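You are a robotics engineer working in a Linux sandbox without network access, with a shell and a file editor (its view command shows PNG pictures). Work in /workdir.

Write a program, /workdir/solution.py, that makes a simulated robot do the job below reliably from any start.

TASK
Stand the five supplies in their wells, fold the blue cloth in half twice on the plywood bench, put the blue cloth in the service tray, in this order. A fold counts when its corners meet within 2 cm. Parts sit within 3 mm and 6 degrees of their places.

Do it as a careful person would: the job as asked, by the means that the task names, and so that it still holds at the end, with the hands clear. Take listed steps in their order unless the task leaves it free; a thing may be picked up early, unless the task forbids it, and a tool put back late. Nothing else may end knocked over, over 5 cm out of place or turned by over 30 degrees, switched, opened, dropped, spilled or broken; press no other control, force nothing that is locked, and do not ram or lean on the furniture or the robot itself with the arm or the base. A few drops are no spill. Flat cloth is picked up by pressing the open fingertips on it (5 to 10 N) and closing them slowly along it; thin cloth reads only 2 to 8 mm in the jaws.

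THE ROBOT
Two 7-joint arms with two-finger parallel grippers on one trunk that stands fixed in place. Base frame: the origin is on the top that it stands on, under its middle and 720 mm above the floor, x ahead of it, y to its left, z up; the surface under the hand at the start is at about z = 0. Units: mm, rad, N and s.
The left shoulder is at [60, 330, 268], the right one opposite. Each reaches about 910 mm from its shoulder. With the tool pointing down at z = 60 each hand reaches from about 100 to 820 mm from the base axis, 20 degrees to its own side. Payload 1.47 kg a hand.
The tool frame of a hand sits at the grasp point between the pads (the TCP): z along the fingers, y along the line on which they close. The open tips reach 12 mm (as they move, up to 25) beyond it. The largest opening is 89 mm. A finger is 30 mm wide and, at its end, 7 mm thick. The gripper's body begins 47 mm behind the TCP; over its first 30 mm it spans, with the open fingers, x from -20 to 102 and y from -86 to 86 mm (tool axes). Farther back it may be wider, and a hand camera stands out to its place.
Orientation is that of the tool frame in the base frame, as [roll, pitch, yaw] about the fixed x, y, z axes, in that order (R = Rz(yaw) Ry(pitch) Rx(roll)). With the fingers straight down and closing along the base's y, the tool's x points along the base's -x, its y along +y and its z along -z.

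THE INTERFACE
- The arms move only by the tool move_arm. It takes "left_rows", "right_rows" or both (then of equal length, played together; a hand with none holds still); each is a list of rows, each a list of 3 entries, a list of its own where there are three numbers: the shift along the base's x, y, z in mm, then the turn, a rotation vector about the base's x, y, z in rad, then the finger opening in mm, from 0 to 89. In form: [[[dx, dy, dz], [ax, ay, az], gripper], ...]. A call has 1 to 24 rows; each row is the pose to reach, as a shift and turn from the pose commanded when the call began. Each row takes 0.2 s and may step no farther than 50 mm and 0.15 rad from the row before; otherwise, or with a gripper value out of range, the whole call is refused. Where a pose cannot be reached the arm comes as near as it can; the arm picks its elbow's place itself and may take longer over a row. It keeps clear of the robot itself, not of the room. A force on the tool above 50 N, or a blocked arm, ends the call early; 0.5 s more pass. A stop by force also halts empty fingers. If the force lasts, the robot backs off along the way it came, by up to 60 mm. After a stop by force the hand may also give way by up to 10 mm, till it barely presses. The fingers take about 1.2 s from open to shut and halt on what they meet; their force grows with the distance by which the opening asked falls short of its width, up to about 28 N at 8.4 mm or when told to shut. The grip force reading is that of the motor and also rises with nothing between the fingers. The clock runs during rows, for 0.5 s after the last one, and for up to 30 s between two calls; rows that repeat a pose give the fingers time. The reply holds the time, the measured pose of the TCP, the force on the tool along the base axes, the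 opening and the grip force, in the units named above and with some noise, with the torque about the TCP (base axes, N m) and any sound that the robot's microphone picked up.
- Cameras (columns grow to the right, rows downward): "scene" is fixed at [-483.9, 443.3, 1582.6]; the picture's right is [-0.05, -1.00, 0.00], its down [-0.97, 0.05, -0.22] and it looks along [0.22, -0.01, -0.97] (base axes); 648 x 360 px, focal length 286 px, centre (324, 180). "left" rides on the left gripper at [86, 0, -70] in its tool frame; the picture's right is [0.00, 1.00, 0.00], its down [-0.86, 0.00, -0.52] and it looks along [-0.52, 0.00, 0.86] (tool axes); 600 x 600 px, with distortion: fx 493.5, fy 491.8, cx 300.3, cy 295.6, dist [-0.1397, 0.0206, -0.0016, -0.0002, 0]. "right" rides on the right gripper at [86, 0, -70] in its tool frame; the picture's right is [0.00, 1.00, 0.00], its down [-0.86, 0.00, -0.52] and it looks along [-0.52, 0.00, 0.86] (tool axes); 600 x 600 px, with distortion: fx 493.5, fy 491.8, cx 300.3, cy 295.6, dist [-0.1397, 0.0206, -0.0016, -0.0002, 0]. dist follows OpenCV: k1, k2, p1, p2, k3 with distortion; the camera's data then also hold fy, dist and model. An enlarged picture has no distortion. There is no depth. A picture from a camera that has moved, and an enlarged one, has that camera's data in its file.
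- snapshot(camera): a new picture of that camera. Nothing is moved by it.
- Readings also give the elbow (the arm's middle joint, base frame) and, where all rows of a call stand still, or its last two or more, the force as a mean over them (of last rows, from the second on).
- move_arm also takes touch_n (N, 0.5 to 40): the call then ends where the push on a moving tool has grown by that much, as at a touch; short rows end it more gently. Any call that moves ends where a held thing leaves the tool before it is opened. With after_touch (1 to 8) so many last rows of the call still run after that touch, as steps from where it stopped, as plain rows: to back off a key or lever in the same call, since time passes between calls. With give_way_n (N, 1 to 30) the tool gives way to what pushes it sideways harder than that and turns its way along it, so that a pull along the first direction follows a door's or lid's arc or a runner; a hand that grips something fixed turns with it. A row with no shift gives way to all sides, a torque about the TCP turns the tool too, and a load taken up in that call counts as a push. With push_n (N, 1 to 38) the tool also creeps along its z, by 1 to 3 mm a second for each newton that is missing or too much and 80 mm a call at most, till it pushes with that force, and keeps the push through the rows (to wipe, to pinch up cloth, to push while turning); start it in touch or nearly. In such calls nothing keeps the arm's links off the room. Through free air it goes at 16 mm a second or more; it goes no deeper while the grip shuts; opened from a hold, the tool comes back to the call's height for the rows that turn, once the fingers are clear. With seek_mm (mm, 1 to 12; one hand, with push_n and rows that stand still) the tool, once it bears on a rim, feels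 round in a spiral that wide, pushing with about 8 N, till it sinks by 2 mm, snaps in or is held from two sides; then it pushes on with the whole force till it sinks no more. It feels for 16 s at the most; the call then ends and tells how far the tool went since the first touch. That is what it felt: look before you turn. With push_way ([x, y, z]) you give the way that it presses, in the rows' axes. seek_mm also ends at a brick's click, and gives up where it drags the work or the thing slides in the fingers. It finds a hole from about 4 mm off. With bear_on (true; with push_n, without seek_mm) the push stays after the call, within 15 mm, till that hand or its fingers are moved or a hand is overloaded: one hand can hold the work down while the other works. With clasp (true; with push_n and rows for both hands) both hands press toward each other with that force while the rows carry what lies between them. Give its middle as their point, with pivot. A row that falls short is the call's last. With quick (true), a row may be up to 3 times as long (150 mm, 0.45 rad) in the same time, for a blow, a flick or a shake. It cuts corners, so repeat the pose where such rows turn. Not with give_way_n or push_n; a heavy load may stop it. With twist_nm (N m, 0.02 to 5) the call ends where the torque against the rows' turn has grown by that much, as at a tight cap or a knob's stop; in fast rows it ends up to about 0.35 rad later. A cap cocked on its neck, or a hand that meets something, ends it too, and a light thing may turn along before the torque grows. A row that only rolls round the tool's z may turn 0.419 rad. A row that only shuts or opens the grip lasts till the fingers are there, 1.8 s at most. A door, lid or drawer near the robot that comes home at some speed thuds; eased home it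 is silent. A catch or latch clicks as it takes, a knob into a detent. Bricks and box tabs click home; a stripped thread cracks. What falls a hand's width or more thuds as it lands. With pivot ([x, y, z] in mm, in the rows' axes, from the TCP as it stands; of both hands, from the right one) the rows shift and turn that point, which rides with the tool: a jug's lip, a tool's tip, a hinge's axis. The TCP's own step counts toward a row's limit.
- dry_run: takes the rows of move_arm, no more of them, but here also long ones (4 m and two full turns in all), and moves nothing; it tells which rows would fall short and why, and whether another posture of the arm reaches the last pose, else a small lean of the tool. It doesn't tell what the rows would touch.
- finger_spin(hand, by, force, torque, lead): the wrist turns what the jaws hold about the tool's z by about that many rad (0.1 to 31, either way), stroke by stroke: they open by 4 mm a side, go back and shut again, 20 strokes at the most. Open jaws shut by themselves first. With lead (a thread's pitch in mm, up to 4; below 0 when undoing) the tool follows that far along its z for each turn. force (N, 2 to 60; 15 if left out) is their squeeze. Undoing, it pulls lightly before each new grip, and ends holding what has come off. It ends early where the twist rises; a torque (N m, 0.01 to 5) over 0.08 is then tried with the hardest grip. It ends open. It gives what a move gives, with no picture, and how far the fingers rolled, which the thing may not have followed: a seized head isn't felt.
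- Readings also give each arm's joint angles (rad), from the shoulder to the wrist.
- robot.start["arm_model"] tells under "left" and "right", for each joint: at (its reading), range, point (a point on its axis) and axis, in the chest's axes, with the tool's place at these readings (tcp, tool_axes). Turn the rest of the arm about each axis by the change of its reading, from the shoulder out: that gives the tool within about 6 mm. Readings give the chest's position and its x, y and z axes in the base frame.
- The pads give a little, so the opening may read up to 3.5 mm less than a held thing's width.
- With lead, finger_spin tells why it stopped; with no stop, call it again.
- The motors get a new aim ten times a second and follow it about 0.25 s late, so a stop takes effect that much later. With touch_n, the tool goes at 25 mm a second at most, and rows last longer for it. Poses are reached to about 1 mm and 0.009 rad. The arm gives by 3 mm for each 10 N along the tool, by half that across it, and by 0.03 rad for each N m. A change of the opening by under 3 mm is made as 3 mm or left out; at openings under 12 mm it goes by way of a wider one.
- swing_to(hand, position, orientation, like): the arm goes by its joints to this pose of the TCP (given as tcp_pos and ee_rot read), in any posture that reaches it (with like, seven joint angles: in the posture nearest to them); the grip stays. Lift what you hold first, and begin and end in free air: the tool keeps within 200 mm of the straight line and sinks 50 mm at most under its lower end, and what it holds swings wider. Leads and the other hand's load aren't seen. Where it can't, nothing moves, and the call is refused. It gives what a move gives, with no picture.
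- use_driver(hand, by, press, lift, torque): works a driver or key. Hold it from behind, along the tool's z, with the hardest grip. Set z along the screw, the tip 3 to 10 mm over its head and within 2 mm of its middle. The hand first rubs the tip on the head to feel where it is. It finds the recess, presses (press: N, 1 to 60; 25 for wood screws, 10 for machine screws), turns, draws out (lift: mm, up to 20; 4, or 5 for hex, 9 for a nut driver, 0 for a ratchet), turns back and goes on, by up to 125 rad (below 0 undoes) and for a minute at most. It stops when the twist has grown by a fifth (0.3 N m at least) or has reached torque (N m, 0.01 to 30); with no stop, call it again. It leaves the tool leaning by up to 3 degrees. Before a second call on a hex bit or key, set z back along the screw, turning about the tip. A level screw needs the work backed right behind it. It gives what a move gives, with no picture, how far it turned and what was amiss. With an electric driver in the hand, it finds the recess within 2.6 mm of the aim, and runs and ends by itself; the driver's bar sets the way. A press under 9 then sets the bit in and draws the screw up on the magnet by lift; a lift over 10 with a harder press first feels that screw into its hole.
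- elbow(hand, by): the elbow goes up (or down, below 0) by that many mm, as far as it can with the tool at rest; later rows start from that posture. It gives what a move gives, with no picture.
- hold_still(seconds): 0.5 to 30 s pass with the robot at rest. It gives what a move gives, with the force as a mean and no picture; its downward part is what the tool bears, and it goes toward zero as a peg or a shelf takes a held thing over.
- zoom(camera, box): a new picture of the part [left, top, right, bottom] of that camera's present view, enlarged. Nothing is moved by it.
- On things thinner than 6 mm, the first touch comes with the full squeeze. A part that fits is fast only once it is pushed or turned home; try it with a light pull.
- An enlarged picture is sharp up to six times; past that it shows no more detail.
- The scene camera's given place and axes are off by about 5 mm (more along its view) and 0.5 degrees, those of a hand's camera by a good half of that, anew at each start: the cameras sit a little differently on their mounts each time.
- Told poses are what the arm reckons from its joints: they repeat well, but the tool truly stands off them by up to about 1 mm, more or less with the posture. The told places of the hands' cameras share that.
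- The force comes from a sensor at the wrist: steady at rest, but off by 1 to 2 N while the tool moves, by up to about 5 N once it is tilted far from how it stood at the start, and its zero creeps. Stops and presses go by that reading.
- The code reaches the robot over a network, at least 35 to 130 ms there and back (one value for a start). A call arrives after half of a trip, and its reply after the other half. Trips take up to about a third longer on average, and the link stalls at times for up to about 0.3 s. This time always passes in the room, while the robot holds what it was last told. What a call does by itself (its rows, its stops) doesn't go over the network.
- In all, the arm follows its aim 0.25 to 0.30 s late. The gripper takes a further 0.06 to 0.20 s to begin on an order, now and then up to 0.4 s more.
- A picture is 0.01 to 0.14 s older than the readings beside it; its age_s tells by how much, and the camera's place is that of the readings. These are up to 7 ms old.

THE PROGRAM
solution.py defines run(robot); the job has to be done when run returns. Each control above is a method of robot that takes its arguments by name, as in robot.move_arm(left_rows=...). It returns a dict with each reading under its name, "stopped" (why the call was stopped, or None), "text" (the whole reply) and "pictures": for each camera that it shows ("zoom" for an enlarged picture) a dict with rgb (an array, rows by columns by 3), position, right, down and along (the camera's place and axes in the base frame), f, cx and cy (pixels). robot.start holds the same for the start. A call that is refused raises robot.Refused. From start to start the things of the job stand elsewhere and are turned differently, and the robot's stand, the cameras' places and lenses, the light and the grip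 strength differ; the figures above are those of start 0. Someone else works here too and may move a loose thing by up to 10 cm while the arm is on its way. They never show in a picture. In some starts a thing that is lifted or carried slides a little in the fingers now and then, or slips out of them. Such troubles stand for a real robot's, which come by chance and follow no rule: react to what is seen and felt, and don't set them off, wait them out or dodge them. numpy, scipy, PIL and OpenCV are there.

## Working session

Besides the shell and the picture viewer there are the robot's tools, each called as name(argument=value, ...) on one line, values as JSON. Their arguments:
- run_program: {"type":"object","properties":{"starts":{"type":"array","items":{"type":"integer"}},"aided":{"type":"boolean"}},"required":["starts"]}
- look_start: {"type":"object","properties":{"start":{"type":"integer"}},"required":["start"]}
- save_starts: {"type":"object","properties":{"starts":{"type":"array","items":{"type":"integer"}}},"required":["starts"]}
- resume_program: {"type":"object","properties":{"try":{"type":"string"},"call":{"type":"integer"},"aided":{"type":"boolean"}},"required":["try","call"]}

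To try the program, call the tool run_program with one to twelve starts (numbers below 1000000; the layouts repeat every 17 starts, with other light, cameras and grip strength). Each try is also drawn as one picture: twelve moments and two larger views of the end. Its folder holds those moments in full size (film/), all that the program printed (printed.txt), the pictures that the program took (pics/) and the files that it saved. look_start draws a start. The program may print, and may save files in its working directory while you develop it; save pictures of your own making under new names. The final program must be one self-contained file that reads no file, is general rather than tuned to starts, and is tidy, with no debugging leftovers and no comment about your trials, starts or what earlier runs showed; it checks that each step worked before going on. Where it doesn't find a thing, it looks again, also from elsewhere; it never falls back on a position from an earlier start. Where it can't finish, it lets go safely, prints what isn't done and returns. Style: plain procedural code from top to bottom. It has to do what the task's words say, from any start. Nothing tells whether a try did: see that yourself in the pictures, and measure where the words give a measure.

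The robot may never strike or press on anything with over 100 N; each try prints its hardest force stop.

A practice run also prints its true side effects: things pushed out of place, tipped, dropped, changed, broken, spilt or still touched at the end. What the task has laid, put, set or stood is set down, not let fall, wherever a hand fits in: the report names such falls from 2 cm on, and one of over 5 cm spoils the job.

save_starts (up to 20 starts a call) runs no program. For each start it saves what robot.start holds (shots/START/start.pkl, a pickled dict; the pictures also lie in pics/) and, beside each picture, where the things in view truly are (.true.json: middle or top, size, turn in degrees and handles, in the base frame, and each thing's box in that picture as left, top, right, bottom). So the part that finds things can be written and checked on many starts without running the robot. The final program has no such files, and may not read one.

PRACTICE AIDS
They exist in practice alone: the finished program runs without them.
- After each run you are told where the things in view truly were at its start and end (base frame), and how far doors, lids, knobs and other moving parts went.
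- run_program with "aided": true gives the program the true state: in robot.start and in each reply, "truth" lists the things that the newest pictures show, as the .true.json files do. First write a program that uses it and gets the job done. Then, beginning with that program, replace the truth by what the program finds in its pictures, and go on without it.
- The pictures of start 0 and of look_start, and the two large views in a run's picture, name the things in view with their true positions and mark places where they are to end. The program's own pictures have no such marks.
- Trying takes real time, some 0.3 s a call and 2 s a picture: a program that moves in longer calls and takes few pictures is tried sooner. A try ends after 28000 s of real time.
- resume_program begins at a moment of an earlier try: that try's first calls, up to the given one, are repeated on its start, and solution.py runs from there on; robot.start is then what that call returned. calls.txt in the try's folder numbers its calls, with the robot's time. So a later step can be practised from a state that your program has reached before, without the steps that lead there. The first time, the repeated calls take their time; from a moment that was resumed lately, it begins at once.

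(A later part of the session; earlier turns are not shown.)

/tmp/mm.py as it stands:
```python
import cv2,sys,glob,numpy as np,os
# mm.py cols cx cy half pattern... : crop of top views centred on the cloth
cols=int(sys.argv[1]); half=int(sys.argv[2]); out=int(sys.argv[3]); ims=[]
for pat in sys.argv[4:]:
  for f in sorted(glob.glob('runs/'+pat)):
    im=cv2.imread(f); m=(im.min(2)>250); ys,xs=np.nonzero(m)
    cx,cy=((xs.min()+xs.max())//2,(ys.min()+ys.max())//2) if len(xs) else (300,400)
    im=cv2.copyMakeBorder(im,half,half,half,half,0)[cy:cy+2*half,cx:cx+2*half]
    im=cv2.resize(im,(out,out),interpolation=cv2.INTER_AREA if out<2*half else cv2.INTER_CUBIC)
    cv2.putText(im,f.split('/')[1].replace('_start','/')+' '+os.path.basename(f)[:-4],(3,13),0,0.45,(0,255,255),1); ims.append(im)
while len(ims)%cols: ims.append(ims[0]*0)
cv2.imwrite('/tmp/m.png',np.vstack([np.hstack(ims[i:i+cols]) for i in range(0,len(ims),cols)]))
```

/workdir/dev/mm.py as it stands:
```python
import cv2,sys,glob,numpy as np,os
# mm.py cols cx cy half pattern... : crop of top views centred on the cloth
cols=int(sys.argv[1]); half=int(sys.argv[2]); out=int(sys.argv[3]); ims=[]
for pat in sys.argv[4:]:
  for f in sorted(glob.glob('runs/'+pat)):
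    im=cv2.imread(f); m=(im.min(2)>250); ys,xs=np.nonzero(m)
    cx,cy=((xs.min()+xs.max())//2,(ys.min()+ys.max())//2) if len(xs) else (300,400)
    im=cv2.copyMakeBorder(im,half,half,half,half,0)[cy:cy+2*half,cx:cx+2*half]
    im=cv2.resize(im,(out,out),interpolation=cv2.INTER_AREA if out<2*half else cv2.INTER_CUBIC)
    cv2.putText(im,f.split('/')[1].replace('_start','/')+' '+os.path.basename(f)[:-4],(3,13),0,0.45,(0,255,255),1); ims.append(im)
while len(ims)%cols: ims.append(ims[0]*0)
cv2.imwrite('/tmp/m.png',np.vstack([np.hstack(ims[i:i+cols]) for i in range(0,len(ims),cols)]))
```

View /tmp/m.png

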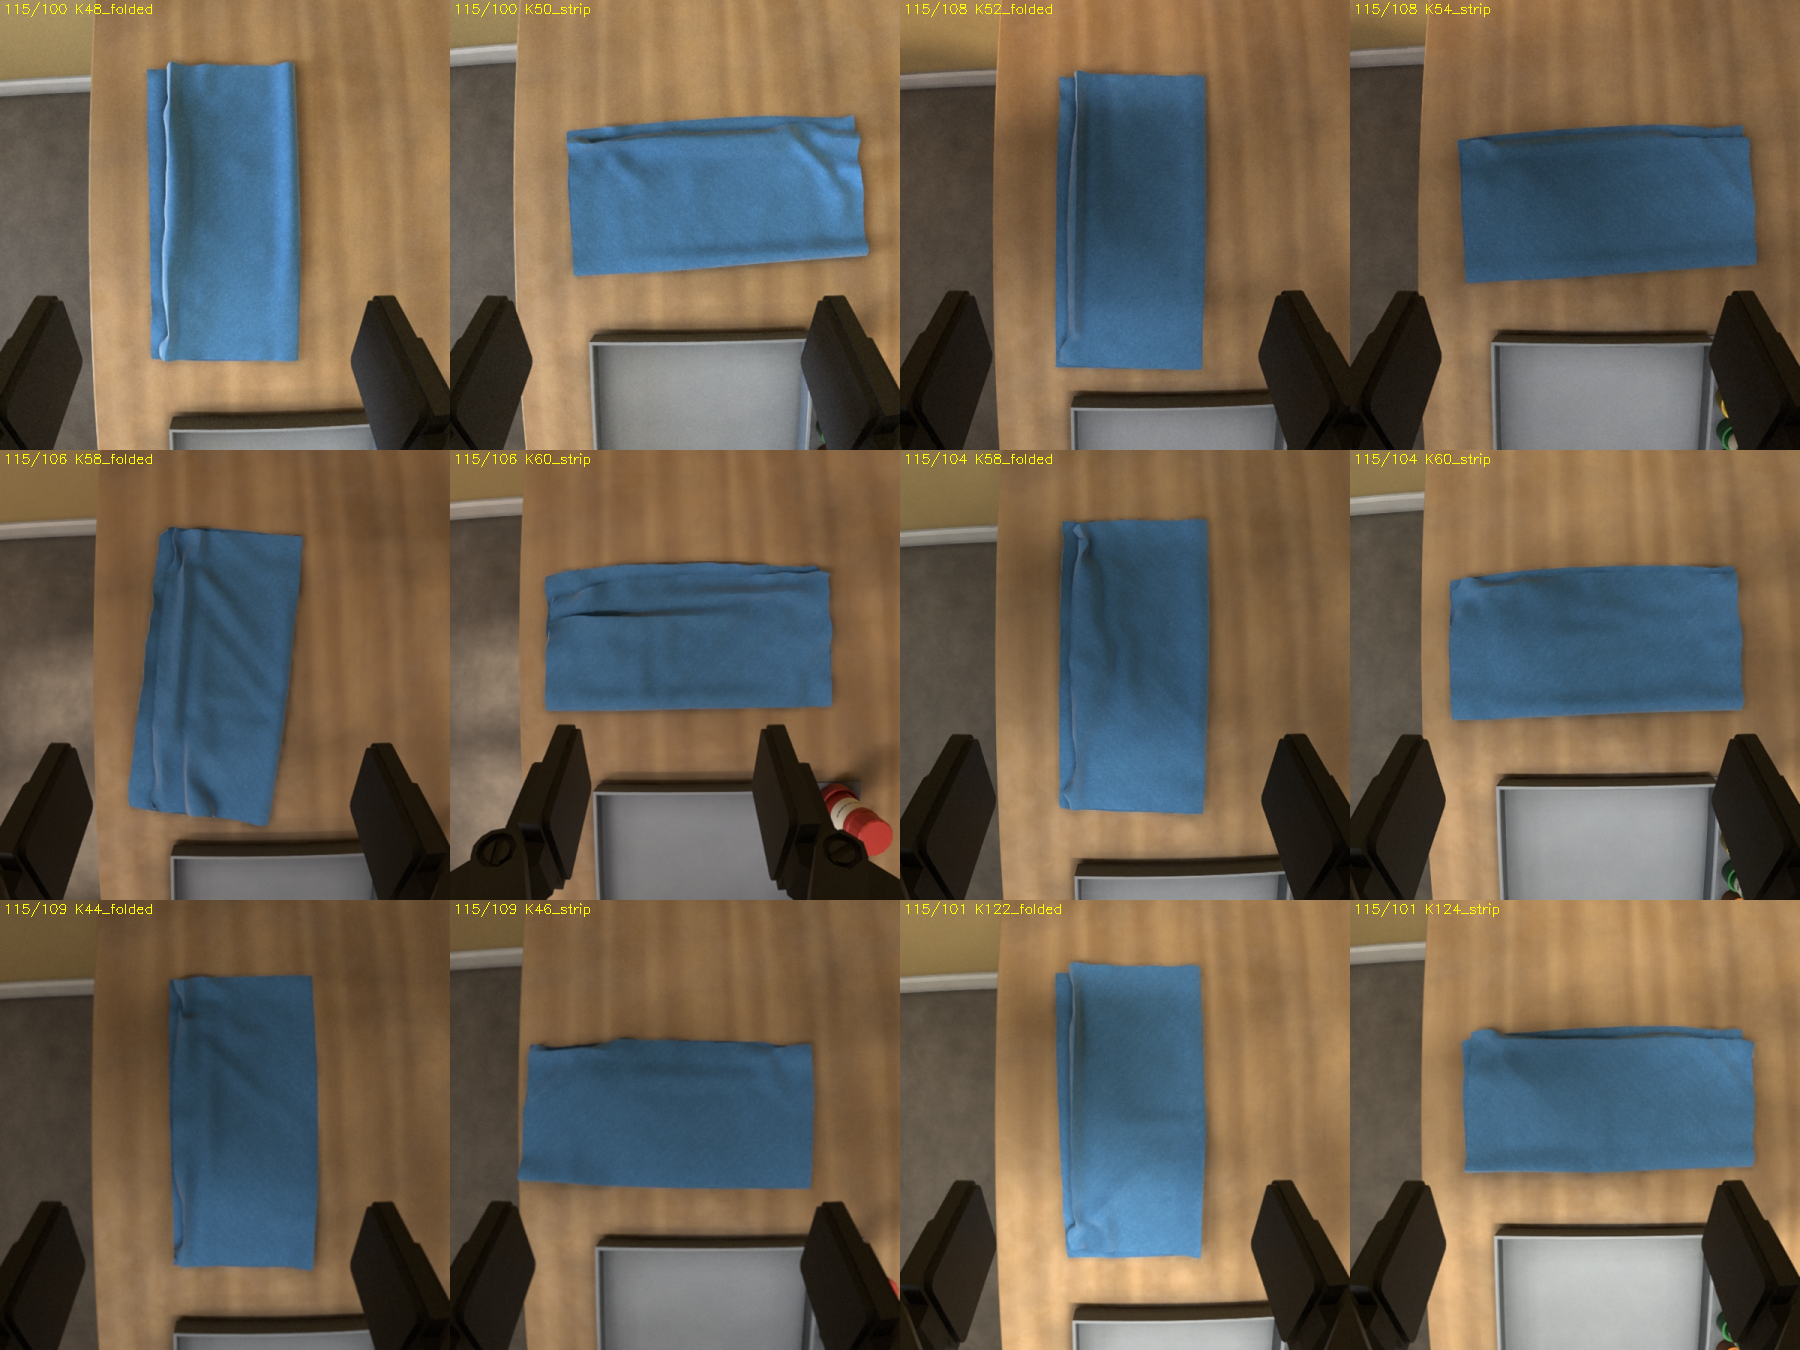

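```bash
cd /workdir; python3 dev/mm.py 9 260 215 '115_start106/K*_bench.png' '115_start106/K*_wide.png' '115_start110/K*_bench.png' '115_start110/K*_wide.png'; for s in 106 110 103 104 107; do echo $s; grep -E "CLOTH (bench|wide|ahead|placed|folded)|note (pinched|bare|ahead|span|refused)" runs/115_start$s/log.txt | grep -v refused | awk '{ if ($1=="CLOTH") printf "\n%s@%s ", $2, $3; else if ($2=="ahead") printf " gap %s", $NF; else if ($2=="pinched") printf " p%s:%s/%s", substr($3,1,1), $4, $5; else if ($2=="bare") printf " bare %s/%s", $4, $5; else printf " span %s", $3 }' | tr '\n' '|' | cut -c1-1500; echo; done
```

```text
106
|bench@330  pr:36.0/4.0 pl:36.0/2.0|bench@400  pr:20.0/0.0 pr:20.0/3.3|bench@444  pr:36.0/3.3 pl:36.0/2.9 span 161|wide@506  pr:36.0/3.3 span 205|wide@545  pr:36.0/2.9 span 208|wide@582 |bench@590  pr:20.0/0.0 pr:20.0/0.0 pr:20.0/1.5 pr:24.0/1.5 pr:18.0/1.5|bench@689  pr:36.0/2.9 pl:36.0/2.9 span 371|wide@761  pr:36.0/2.0 span 248|wide@798  pr:36.0/2.4 span 255|wide@833 |bench@841  pr:20.0/2.0|bench@869  pr:36.0/2.4 pl:36.0/2.9 span 375|wide@937  pr:36.0/2.4 span 257|wide@975 |bench@983  bare 0.0/2.4 bare 0.0/2.4 gap 6.5|ahead@1011  gap 6.4|ahead@1011 |placed@1015 |folded@1024  pn:4.0/4.0

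110
|bench@329  pr:36.0/3.1 pl:36.0/4.1 span 386|wide@398  pr:36.0/1.2 pr:36.0/1.9 span 246|wide@455 |bench@464  bare 0.0/2.9 bare 0.0/2.9 gap 6.2|ahead@491  gap 4.3|ahead@491 |placed@495 |folded@504  pn:4.3/4.1|bench@622  pr:20.0/3.1|bench@649  pr:36.0/3.6 pl:36.0/2.9 span 284|wide@732  pr:36.0/3.1 span 255|wide@776  pr:36.0/2.9 span 243|wide@807 |bench@814  pr:20.0/0.0 pr:20.0/1.2 pr:20.0/0.0 pr:24.0/0.5 pr:18.0/0.0|bench@917  pr:36.0/3.1 pl:36.0/1.9 span 348|wide@983  pr:36.0/1.9 span 261|wide@1020  pr:36.0/3.6 pr:20.0/0.0 pr:20.0/0.0 pr:20.0/2.4 span 238|wide@1115 

103
|bench@298  pr:36.0/10.4 pl:36.0/1.6 pl:36.0/2.4 span 379|wide@389  pr:36.0/3.6 pr:20.0/1.6 pr:20.0/0.0 pr:20.0/2.4 span 257|wide@491 |bench@500  pr:20.0/0.0 pr:20.0/1.6 pr:20.0/0.0 pr:24.0/1.6 pr:18.0/0.0|bench@592  pr:36.0/2.4 pl:36.0/3.6 span 391|wide@670  pr:36.0/2.0 span 270|wide@709 |bench@718  bare 0.0/2.0 bare 0.0/2.0 gap 5.7|ahead@747  gap 1.6|ahead@747 |placed@752 |folded@762  pn:4.0/4.4

104
|bench@461  pr:36.0/3.6 pl:36.0/3.2 span 327|wide@532  pr:36.0/2.4 span 269|wide@566  pr:36.0/2.8 span 254|wide@601 |bench@609  pr:20.0/3.6 pr:20.0/0.4 pr:20.0/2.0|bench@674  pr:36.0/3.2 pl:36.0/8.4 span 355|wide@745  pr:36.0/2.0 span 263|wide@782 |bench@790  bare 0.0/2.8 bare 0.0/3.2 gap 1.3|ahead@818  gap 0.7|ahead@818 |placed@822 |folded@832  pn:3.6/3.2

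107
|bench@284  pr:36.0/3.6 pl:36.0/2.0 span 337|wide@354  pr:36.0/1.6 pr:36.0/0.4 pr:36.0/3.2 span 251|wide@433  pr:36.0/0.0 pr:36.0/3.6 pr:20.0/2.4 span 229|wide@501 |bench@510 |bench@534  bare 0.0/2.8 bare 0.0/2.8 gap 3.2|ahead@561  gap 4.1|ahead@561 |placed@566 |folded@576  pn:4.0/4.0
```

View /tmp/m.png

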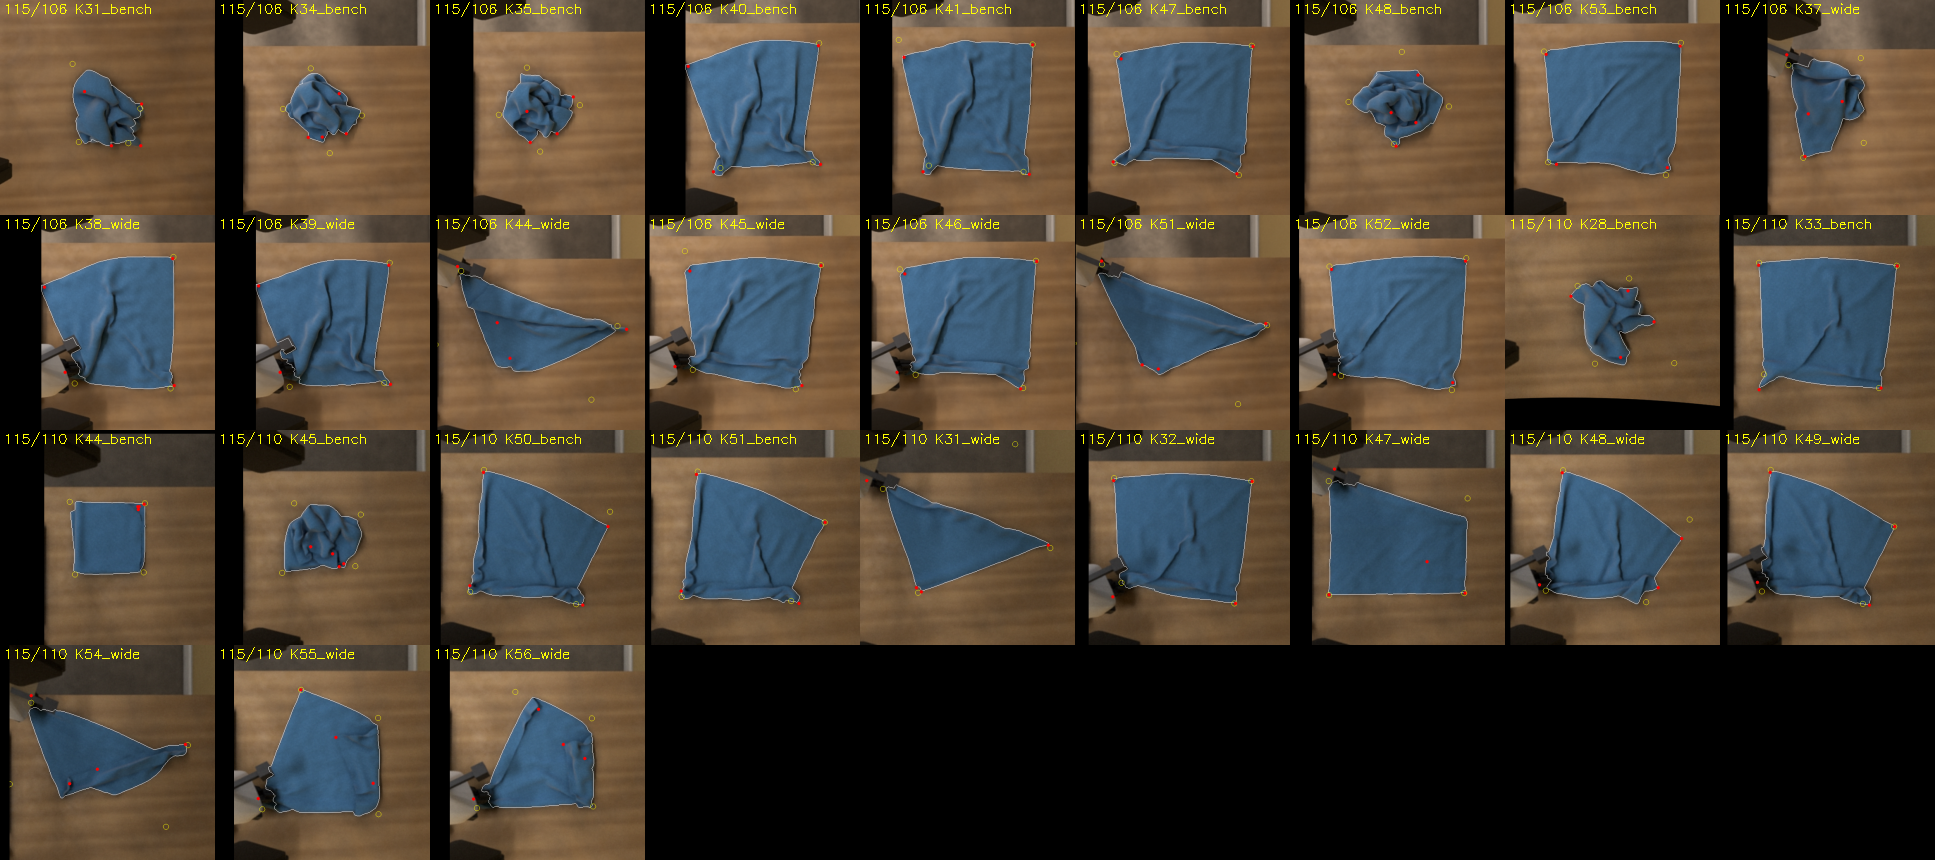

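```bash
cd /workdir; grep -n -A22 "^==  paste jar \[89" runs/115_start101/log.txt | cut -c1-170; grep -c "left the tool" runs/115_*/log.txt; grep -B1 "left the tool" runs/115_*/log.txt | grep -v "left the tool" | cut -c1-120; ls runs/115_start101/film
```

```text
97:==  paste jar [89.4 84.4 36.   0.   0. ] 145
98-   dry [90.7 83.4 58.6] [ -6.   5. 144.] every row is in reach
99- 149.2 swing l [102.   75.6 199.8] l[-6.7  4.6] y144 F[0.  0.  0.3] w88.8 T[-14.   0.  10.] q[0.1, -0.7, 1.1, 2.3, 0.6, 1.3, -0.5]
100-   dry [90.3 83.8 54.7] [ -6.   5. 144.] every row is in reach
101- 150.4  l [102.7  74.8 157.7] l[-6.2  4.8] y144 F[ 0.2 -0.6  0.6] w62.0 T[85. 28.  0.] q[0.1, -0.6, 1.2, 2.4, 0.6, 1.2, -0.5]
102-   close paste jar [89.4 84.8 36.   0.   0. ] 0.47 (array([87.9, 84.6, 36. ]), 0)
103- 151.7  l [ 95.   80.7 106.2] l[-6.6  4.7] y144 F[ 0.1 -0.1  0.6] w62.0 T[14. 14.  0.] q[-0.0, -0.6, 1.4, 2.5, 0.6, 1.0, -0.5]
104- 154.6  l [91.3 83.1 58.9] l[-6.4  4.7] y144 F[ 0.1 -0.2  0.3] w62.0 T[21.  7. 10.] q[-0.2, -0.5, 1.6, 2.5, 0.7, 0.9, -0.6]
105- 156.1  l [91.1 83.1 58.7] l[-6.4  4.7] y144 F[-0.4 -0.5  0.4] w43.3 T[ 14. -14.  10.] q[-0.2, -0.5, 1.6, 2.5, 0.7, 0.9, -0.6]
106- 157.5  l [91.  83.2 99.4] l[-6.4  4.6] y144 F[ 0.1 -0.4 -0.6] w43.3 T[21.  7.  0.] q[-0.0, -0.6, 1.4, 2.5, 0.7, 1.0, -0.5]
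107-   dry [233.8  -1.9  50.9] [ -7.  -4. 212.] every row is in reach
108- 160.3  l [221.4  65.1  97.8] l[-7.1 -3.1] y204 F[-0.1 -0.1 -0.1] w32.1 T[ 28. -14.   0.] q[-0.7, -0.7, 1.8, 2.1, 0.9, 1.2, 0.2]
109-    >> stopped in row 11 (left hand): the held thing left the tool; the commanded pose is now the measured one
110- 161.8  l [221.2  64.6  97.8] l[-7.1 -3.2] y204 F[ 0.3 -0.1  0.1] w58.0 T[14. 42.  0.] q[-0.7, -0.7, 1.8, 2.1, 0.9, 1.2, 0.2]
111- 163.1  l [228.9  68.6 157.8] l[-6.9 -2.9] y204 F[-0.1 -0.3 -0.1] w58.0 T[ 49. -21.  10.] q[-0.7, -0.7, 1.7, 2.0, 0.8, 1.3, 0.3]
112- 165.2 swing l [ 89.3 370.6 341.4] l[ 0.1 -7. ] y270 F[ 0.4 -0.1 -0.2] w58.0 T[ 43.  71. -10.] q[-0.5, -0.7, 0.6, 2.2, 0.4, 1.7, 0.7]
113- 166.6  l [ 89.6 370.6 341.1] l[ 0. -7.] y270 F[ 0.4 -0.4 -0.6] w88.8 T[ 50.  49. -10.] q[-0.5, -0.7, 0.6, 2.2, 0.4, 1.7, 0.7]
114- 170.1 swing l [151.1 177.8 407.3] l[16.6  4.9] y196 F[-0.3  0.3 -0.7] w88.8 T[-36. -78. -30.] q[1.7, -0.6, -0.4, 2.1, -0.5, 1.5, 0.9]
115- 172.1 swing l [318.4 175.2 305.4] l[2.5 1.6] y208 F[-0.6 -0.1  0.3] w88.8 T[ 14. -71.   0.] q[1.1, 0.1, -0.1, 1.7, -0.0, 1.3, 0.7]
116- 174.1 swing l [314.3 311.  318.8] l[ 0.  -5.8] y272 F[-0.4 -0.4 -0.3] w88.8 T[ 49. -50.   0.] q[0.7, 0.1, 0.0, 1.7, 0.1, 1.4, 1.5]
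117-   found flux bottle [-86.3 147.2  16.   -1.6   0. ] 0.71 (array([-87.3, 147.3,  16. ]), 90)
118-   found paste jar [234.9   5.1  32.1  -1.6  -1.9] 0.66 (array([ 147.3, -179.3,   22. ]), 90)
119-==  paste jar [234.9   5.1  32.1  -1.6  -1.9] 174
runs/115_start100/log.txt:0
runs/115_start101/log.txt:2
runs/115_start102/log.txt:0
runs/115_start103/log.txt:2
runs/115_start104/log.txt:3
runs/115_start105/log.txt:0
runs/115_start106/log.txt:4
runs/115_start107/log.txt:0
runs/115_start108/log.txt:1
runs/115_start109/log.txt:2
runs/115_start110/log.txt:3
runs/115_start111/log.txt:3
runs/115_start101/log.txt- 160.3  l [221.4  65.1  97.8] l[-7.1 -3.1] y204 F[-0.1 -0.1 -0.1] w32.1 T[ 28. -14.   0.] q[-0
--
runs/115_start101/log.txt- 261.5  l [367.2  60.8 109. ] l[-0.2 -0.1] y180 F[-0.1  0.2 -0.2] w20.4 T[-35.  -7. -10.] q[1.
--
runs/115_start103/log.txt- 447.1  r [650.1 124.   35.1] l[ 0.2 -0.1] y382 F[ 0.4  0.1 -0.3] w0.0 T[-28.  56.   0.] q[-0.
--
runs/115_start103/log.txt- 584.6  r [699.9 336.4  29.3] l[-0.3 -0. ] y186 F[ 0.3  0.1 -0.5] w0.0 T[-36.  49.   0.] q[0.1
--
runs/115_start104/log.txt- 219.4  l [317.7 143.7  82.6] l[  0.2 -35.6] y90 F[-0.3 -0.4  0.2] w12.4 T[ 57. -42.  10.] q[0
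--
runs/115_start104/log.txt- 252.0  l [319.9 143.2  82. ] l[  0.2 -37.3] y91 F[-0.4 -0.1  0.1] w12.0 T[ 21. -35.  20.] q[0
--
runs/115_start104/log.txt- 641.6  r [860.8 142.   29.1] l[-0.2 -0. ] y130 F[ 0.2  0.2 -0.3] w0.4 T[-28.  42.  10.] q[-0.
--
runs/115_start106/log.txt- 126.8  l [296.3 143.3 114. ] l[-0.2  0.2] y180 F[0.1 0.3 0.1] w12.1 T[-43.  28.   0.] q[-1.0,
--
runs/115_start106/log.txt- 383.2  r [821.4  43.5 371.5] l[4.8 2.5] y180 F[-0.1  0.5 -0.9] w3.5 T[-28.  -0. -10.] q[-0.4,
--
runs/115_start106/log.txt- 455.7  r [627.8 244.6  29.1] l[ 0.3 -0.1] y305 F[-0.1  0.5  1. ] w18.7 T[-71. -43.  10.] q[-0
--
runs/115_start106/log.txt- 607.5  r [783.5 258.1  27.9] l[-0.3 -0.1] y262 F[-0.2  1.5 -0.9] w0.0 T[-205.  -36.    0.] q[
--
runs/115_start108/log.txt- 363.9  r [672.5 100.3  35.8] l[ 0.4 -0.1] y67 F[-0.3  0.6 -0.2] w0.0 T[-71. -42.  20.] q[0.5,
--
runs/115_start109/log.txt- 164.1  l [133.2 198.7  98.7] l[-7.8  1.7] y168 F[ 0.1  0.1 -0.3] w32.0 T[-21.  49. -10.] q[2.
--
runs/115_start109/log.txt- 287.8  l [283.1  63.3  98.8] l[-6.8 -4.2] y212 F[-0.1 -0.  -0.4] w7.1 T[  0.   0. -20.] q[1.1
--
runs/115_start110/log.txt- 831.0  r [852.1 146.7  29. ] l[-0.1 -0.1] y245 F[ 0.1 -0.8 -0.1] w0.0 T[127. -14. -40.] q[-0.
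--
runs/115_start110/log.txt- 889.5  r [836.5 112.3  29.1] l[ 0.2 -0.1] y245 F[-0.3 -0.7 -0.1] w0.5 T[120. -63. -40.] q[-0.
--
runs/115_start110/log.txt-1057.3  r [773.3  55.   35. ] l[0.1 0. ] y185 F[-0.2 -0.8 -0.1] w0.0 T[142. -56. -40.] q[-0.1,
--
runs/115_start111/log.txt- 131.0  l [372.8  63.3 135.2] l[ 0.2 -0.1] y180 F[ 0.6 -0.1  0. ] w11.5 T[ 21.  78. -10.] q[1.
--
runs/115_start111/log.txt- 218.5  l [167.5 213.7  99.5] l[-5.2  6.1] y132 F[-0.2  0.2  0. ] w31.9 T[-28. -28. -10.] q[-0
--
runs/115_start111/log.txt-    >> heard: thud
00_0s.png
01_54s.png
02_90s.png
03_149s.png
04_238s.png
05_331s.png
06_507s.png
07_665s.png
08_820s.png
09_983s.png
10_1147s.png
11_1186s.png
```

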